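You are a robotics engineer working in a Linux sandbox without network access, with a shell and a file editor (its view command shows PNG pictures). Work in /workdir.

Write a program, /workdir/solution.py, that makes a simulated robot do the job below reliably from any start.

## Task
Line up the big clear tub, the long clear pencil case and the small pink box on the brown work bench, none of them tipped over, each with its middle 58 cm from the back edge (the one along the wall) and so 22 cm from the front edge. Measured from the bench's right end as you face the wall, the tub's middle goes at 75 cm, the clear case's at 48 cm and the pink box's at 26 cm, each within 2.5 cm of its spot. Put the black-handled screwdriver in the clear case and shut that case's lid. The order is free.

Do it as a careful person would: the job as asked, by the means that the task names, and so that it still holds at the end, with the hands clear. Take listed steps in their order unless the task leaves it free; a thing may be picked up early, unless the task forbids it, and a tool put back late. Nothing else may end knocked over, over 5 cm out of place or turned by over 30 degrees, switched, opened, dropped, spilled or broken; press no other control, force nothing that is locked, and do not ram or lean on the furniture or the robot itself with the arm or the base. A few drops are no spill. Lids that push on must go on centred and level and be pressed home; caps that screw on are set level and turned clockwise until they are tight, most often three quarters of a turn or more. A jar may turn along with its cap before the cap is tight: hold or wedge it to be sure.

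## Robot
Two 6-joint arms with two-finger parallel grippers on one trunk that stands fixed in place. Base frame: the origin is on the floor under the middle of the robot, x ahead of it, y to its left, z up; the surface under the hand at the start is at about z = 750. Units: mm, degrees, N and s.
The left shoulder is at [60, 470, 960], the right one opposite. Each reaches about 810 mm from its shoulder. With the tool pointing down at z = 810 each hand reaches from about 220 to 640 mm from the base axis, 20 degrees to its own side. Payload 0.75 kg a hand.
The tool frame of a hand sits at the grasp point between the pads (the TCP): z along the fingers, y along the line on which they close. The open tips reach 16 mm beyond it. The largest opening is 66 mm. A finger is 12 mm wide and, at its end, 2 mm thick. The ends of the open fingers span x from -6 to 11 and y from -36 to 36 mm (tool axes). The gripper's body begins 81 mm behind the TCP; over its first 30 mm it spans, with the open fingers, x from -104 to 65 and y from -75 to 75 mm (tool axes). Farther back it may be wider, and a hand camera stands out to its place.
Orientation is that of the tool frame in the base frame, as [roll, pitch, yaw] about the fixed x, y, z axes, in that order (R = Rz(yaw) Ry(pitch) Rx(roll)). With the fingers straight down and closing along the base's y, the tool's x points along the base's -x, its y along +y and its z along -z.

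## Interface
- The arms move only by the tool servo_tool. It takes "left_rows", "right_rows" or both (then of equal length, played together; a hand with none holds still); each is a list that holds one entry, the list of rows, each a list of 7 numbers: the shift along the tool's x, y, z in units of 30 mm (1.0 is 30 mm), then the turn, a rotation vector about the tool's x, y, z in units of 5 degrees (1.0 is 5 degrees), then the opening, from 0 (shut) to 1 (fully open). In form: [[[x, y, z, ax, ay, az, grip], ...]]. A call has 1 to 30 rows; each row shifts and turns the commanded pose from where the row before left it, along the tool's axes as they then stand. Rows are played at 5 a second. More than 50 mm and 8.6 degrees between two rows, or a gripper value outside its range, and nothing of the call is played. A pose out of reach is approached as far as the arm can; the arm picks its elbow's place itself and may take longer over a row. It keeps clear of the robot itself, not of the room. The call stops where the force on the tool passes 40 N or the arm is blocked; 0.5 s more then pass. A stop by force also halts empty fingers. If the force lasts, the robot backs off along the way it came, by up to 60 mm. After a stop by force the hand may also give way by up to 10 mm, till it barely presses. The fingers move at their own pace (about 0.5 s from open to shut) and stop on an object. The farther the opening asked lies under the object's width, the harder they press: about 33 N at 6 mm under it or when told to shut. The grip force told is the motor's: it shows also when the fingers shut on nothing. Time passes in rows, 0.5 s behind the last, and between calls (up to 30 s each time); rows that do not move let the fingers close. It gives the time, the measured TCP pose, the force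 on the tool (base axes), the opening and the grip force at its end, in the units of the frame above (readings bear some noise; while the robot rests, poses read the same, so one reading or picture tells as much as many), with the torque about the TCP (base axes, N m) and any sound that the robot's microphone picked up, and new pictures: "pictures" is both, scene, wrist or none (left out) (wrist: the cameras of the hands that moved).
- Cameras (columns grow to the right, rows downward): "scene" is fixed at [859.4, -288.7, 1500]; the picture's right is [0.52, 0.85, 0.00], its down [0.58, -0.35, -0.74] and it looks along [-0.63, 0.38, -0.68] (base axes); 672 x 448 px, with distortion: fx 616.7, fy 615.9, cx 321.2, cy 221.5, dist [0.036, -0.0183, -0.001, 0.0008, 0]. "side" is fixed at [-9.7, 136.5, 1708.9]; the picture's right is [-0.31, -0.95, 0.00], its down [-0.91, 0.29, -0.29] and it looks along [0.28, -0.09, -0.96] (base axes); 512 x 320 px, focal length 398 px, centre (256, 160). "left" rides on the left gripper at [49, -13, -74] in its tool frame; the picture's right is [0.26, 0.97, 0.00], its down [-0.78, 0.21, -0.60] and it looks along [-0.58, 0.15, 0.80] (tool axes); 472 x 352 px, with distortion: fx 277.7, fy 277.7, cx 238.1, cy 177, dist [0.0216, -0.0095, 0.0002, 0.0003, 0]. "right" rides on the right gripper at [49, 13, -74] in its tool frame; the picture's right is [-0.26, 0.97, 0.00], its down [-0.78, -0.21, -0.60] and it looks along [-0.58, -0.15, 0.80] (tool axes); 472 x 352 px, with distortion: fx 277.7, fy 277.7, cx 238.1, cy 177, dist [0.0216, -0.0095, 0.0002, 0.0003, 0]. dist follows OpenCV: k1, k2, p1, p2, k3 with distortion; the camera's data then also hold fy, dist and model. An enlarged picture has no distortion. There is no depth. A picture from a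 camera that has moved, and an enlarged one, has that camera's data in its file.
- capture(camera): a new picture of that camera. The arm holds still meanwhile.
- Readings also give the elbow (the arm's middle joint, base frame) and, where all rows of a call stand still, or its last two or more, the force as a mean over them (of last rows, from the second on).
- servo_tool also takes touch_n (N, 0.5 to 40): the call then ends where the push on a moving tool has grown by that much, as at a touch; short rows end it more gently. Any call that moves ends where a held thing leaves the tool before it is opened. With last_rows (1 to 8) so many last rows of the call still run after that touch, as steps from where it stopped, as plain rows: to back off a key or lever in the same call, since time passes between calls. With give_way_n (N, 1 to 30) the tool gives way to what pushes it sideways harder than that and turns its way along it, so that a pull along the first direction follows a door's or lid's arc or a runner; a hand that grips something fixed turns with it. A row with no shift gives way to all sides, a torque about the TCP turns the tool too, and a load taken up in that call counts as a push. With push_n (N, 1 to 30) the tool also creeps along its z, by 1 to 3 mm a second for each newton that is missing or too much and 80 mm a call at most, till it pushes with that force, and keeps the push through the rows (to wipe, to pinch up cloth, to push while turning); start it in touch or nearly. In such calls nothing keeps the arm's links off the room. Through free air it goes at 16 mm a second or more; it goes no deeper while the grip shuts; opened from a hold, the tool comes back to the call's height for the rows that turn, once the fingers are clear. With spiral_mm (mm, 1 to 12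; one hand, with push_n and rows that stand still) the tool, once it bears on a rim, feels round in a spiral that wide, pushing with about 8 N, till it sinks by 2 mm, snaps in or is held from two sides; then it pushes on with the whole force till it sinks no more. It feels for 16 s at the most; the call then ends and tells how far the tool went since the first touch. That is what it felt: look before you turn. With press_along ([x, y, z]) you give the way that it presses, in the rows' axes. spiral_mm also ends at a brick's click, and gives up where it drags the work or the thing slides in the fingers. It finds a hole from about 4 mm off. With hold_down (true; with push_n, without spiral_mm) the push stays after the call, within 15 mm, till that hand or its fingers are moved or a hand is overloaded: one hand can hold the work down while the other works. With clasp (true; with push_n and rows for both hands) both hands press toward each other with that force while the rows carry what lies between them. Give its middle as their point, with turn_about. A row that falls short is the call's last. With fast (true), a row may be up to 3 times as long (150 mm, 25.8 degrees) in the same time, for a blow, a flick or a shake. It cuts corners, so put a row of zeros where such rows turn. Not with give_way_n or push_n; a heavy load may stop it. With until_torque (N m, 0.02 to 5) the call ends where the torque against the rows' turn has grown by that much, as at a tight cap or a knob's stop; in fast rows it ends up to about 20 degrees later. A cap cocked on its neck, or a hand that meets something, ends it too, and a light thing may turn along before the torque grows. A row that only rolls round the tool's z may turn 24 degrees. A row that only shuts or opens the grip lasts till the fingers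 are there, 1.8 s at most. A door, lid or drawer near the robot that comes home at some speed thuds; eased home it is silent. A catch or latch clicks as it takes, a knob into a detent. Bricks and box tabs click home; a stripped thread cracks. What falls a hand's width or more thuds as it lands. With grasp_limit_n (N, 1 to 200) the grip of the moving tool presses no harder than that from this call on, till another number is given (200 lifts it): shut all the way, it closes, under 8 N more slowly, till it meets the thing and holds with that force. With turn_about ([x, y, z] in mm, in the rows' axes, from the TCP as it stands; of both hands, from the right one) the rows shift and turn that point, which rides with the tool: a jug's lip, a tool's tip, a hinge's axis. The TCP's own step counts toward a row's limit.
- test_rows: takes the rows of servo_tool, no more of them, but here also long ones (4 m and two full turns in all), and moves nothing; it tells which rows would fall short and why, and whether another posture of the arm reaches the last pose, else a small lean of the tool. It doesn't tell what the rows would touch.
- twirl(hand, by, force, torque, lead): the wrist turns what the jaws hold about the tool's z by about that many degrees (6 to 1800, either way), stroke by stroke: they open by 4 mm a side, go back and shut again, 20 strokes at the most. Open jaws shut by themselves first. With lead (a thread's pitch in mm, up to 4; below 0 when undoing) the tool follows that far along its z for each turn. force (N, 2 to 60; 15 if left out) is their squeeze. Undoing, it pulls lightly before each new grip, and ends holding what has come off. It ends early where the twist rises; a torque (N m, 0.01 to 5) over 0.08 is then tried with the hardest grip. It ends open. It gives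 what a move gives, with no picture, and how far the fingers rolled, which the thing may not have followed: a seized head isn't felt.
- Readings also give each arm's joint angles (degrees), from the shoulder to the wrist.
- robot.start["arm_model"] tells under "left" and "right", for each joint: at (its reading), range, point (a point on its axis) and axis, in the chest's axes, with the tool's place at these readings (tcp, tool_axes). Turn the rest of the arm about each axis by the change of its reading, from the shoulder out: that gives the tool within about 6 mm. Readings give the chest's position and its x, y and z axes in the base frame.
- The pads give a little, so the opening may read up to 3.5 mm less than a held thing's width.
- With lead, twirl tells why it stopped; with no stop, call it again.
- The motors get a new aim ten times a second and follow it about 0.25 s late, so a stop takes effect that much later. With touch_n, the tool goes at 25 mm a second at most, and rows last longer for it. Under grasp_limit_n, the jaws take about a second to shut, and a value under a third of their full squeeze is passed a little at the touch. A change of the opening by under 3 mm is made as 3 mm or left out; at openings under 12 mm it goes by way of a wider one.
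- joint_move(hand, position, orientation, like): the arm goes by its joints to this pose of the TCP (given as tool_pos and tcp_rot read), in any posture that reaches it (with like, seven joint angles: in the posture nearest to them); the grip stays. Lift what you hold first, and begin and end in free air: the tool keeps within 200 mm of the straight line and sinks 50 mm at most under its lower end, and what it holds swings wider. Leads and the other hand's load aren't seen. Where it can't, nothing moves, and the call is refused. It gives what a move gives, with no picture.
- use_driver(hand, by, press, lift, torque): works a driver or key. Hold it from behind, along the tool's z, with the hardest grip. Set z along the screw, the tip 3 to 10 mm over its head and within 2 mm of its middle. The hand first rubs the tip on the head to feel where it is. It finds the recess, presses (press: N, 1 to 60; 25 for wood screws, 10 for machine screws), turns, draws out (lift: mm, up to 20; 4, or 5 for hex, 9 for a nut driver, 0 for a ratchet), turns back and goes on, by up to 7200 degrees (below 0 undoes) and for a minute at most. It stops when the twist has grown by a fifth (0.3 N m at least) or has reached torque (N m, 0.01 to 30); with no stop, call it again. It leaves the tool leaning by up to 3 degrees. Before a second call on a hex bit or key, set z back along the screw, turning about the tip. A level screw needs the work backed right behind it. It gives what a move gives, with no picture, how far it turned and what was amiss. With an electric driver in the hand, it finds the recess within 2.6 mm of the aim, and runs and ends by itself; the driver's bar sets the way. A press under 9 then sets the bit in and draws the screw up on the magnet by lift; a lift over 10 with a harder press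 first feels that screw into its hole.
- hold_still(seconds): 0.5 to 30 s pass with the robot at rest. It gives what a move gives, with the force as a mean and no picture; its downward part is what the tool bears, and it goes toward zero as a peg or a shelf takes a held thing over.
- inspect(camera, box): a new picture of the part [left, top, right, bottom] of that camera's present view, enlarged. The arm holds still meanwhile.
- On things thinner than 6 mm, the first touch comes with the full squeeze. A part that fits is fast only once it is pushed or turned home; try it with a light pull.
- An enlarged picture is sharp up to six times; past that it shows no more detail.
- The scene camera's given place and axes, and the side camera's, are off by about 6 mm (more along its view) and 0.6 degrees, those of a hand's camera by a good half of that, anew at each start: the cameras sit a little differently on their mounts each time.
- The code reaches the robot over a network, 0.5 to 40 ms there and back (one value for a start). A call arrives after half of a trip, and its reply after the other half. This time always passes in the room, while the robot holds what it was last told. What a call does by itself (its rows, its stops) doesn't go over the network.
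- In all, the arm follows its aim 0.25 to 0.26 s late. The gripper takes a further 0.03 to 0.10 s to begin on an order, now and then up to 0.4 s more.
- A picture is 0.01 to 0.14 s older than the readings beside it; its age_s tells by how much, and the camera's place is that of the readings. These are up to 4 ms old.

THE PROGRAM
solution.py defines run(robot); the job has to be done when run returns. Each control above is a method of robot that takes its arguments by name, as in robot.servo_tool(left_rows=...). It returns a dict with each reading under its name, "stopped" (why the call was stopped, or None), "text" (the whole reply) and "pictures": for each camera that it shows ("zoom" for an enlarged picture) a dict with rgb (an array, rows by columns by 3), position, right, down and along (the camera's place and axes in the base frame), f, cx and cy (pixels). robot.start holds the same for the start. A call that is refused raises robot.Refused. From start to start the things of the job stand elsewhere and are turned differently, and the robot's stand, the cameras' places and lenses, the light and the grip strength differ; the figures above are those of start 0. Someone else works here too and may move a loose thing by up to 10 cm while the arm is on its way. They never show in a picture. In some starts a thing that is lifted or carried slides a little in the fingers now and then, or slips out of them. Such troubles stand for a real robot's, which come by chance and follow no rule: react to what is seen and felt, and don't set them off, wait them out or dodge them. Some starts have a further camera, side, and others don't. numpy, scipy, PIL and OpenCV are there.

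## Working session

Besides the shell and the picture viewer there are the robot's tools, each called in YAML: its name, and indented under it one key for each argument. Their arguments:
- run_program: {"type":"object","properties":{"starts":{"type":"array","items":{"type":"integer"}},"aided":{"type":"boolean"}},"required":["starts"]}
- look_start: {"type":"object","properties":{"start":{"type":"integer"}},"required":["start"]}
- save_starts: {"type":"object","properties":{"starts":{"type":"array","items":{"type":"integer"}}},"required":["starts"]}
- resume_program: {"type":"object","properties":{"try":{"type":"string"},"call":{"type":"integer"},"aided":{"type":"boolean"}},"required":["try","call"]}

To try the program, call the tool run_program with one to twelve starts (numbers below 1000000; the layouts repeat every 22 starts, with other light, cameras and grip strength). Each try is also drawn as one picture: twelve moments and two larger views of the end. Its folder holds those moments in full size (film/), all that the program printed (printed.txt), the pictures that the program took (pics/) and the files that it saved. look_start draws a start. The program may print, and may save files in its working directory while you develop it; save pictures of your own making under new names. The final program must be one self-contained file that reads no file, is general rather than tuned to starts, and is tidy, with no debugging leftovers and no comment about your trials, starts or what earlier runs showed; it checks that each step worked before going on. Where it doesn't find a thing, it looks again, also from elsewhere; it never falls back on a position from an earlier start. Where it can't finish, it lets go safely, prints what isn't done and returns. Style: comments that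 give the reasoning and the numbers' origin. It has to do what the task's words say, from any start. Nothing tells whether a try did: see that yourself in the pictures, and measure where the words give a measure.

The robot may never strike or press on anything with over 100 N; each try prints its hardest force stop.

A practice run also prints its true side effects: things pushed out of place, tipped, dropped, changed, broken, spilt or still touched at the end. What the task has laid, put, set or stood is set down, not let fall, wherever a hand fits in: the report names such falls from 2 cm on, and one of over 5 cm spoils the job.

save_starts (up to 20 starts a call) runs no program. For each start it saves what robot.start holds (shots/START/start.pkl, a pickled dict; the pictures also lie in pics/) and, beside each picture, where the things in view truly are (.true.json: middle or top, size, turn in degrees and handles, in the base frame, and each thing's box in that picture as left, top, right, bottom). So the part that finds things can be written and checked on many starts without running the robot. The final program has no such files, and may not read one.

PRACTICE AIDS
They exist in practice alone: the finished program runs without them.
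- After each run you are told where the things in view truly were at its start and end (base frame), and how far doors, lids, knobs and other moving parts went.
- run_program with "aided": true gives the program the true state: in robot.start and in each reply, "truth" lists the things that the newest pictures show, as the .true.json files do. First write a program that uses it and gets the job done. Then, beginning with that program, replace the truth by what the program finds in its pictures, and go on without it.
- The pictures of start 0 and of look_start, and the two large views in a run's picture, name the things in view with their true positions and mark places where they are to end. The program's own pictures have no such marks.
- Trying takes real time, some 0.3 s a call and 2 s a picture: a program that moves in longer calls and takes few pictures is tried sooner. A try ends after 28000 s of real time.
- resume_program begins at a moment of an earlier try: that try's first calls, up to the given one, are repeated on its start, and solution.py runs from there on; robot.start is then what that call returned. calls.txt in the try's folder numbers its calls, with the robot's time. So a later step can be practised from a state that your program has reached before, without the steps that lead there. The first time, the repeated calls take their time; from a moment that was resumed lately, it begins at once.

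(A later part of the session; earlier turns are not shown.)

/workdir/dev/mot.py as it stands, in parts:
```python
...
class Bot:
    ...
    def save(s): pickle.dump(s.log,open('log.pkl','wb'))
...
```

```bash
cd /workdir; cmp solution.py runs/039_start684241/solution.py && cmp solution.py runs/038_start247445/solution.py && echo "solution.py is the tried version"; grep -nE "open\(|pickle|truth|imwrite|sys\.|/workdir|TODO" solution.py; grep -h Trouble runs/03[89]_*/printed.txt | cut -c1-60 | sort | uniq -c; grep -l "not where" runs/03[89]_*/printed.txt | wc -l; grep -il warning runs/03[89]_*/printed.txt | wc -l; python - <<'E'
from PIL import Image
import glob
d='/workdir/runs/039_start684241/pics/'
f=sorted(glob.glob(d+'*.png')); r=[x for x in f if 'right' in x]
last=Image.open([x for x in f if 'scene' in x][-1]).convert('RGB')
a=Image.open(r[-5]).convert('RGB')
im=Image.new('RGB',(672+472,448)); im.paste(last,(0,0)); im.paste(a,(672,0)); im.save('/tmp/m1.png'); print(r[-5])
E
```

```text
solution.py is the tried version
      5 Trouble: the case is not where it was
      1 Trouble: the left arm was stopped: stopped in row 1 (left ha
      1 Trouble: the left arm was stopped: stopped in row 3 (left ha
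      2 Trouble: the pink box is not where it was
      2 Trouble: the tub is not where it was
9
0
/workdir/runs/039_start684241/pics/234_right.png
```

View /tmp/m1.png

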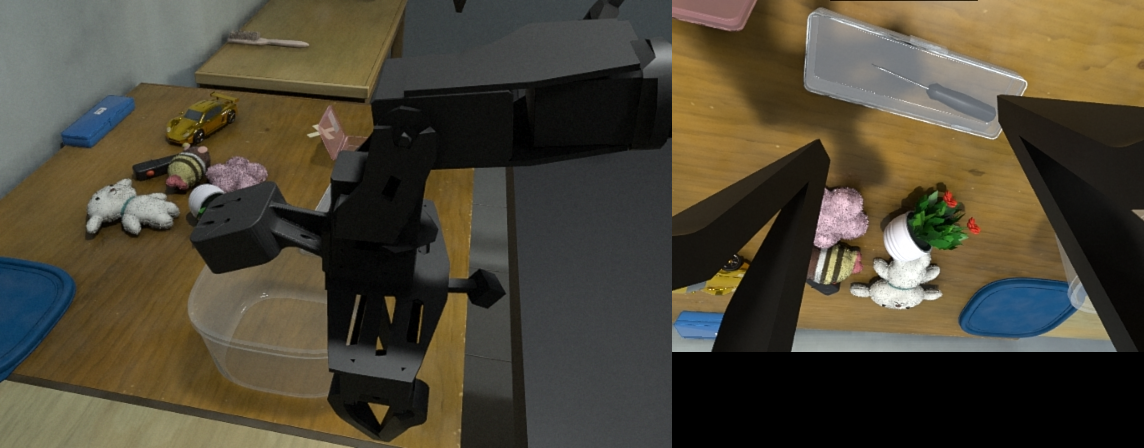

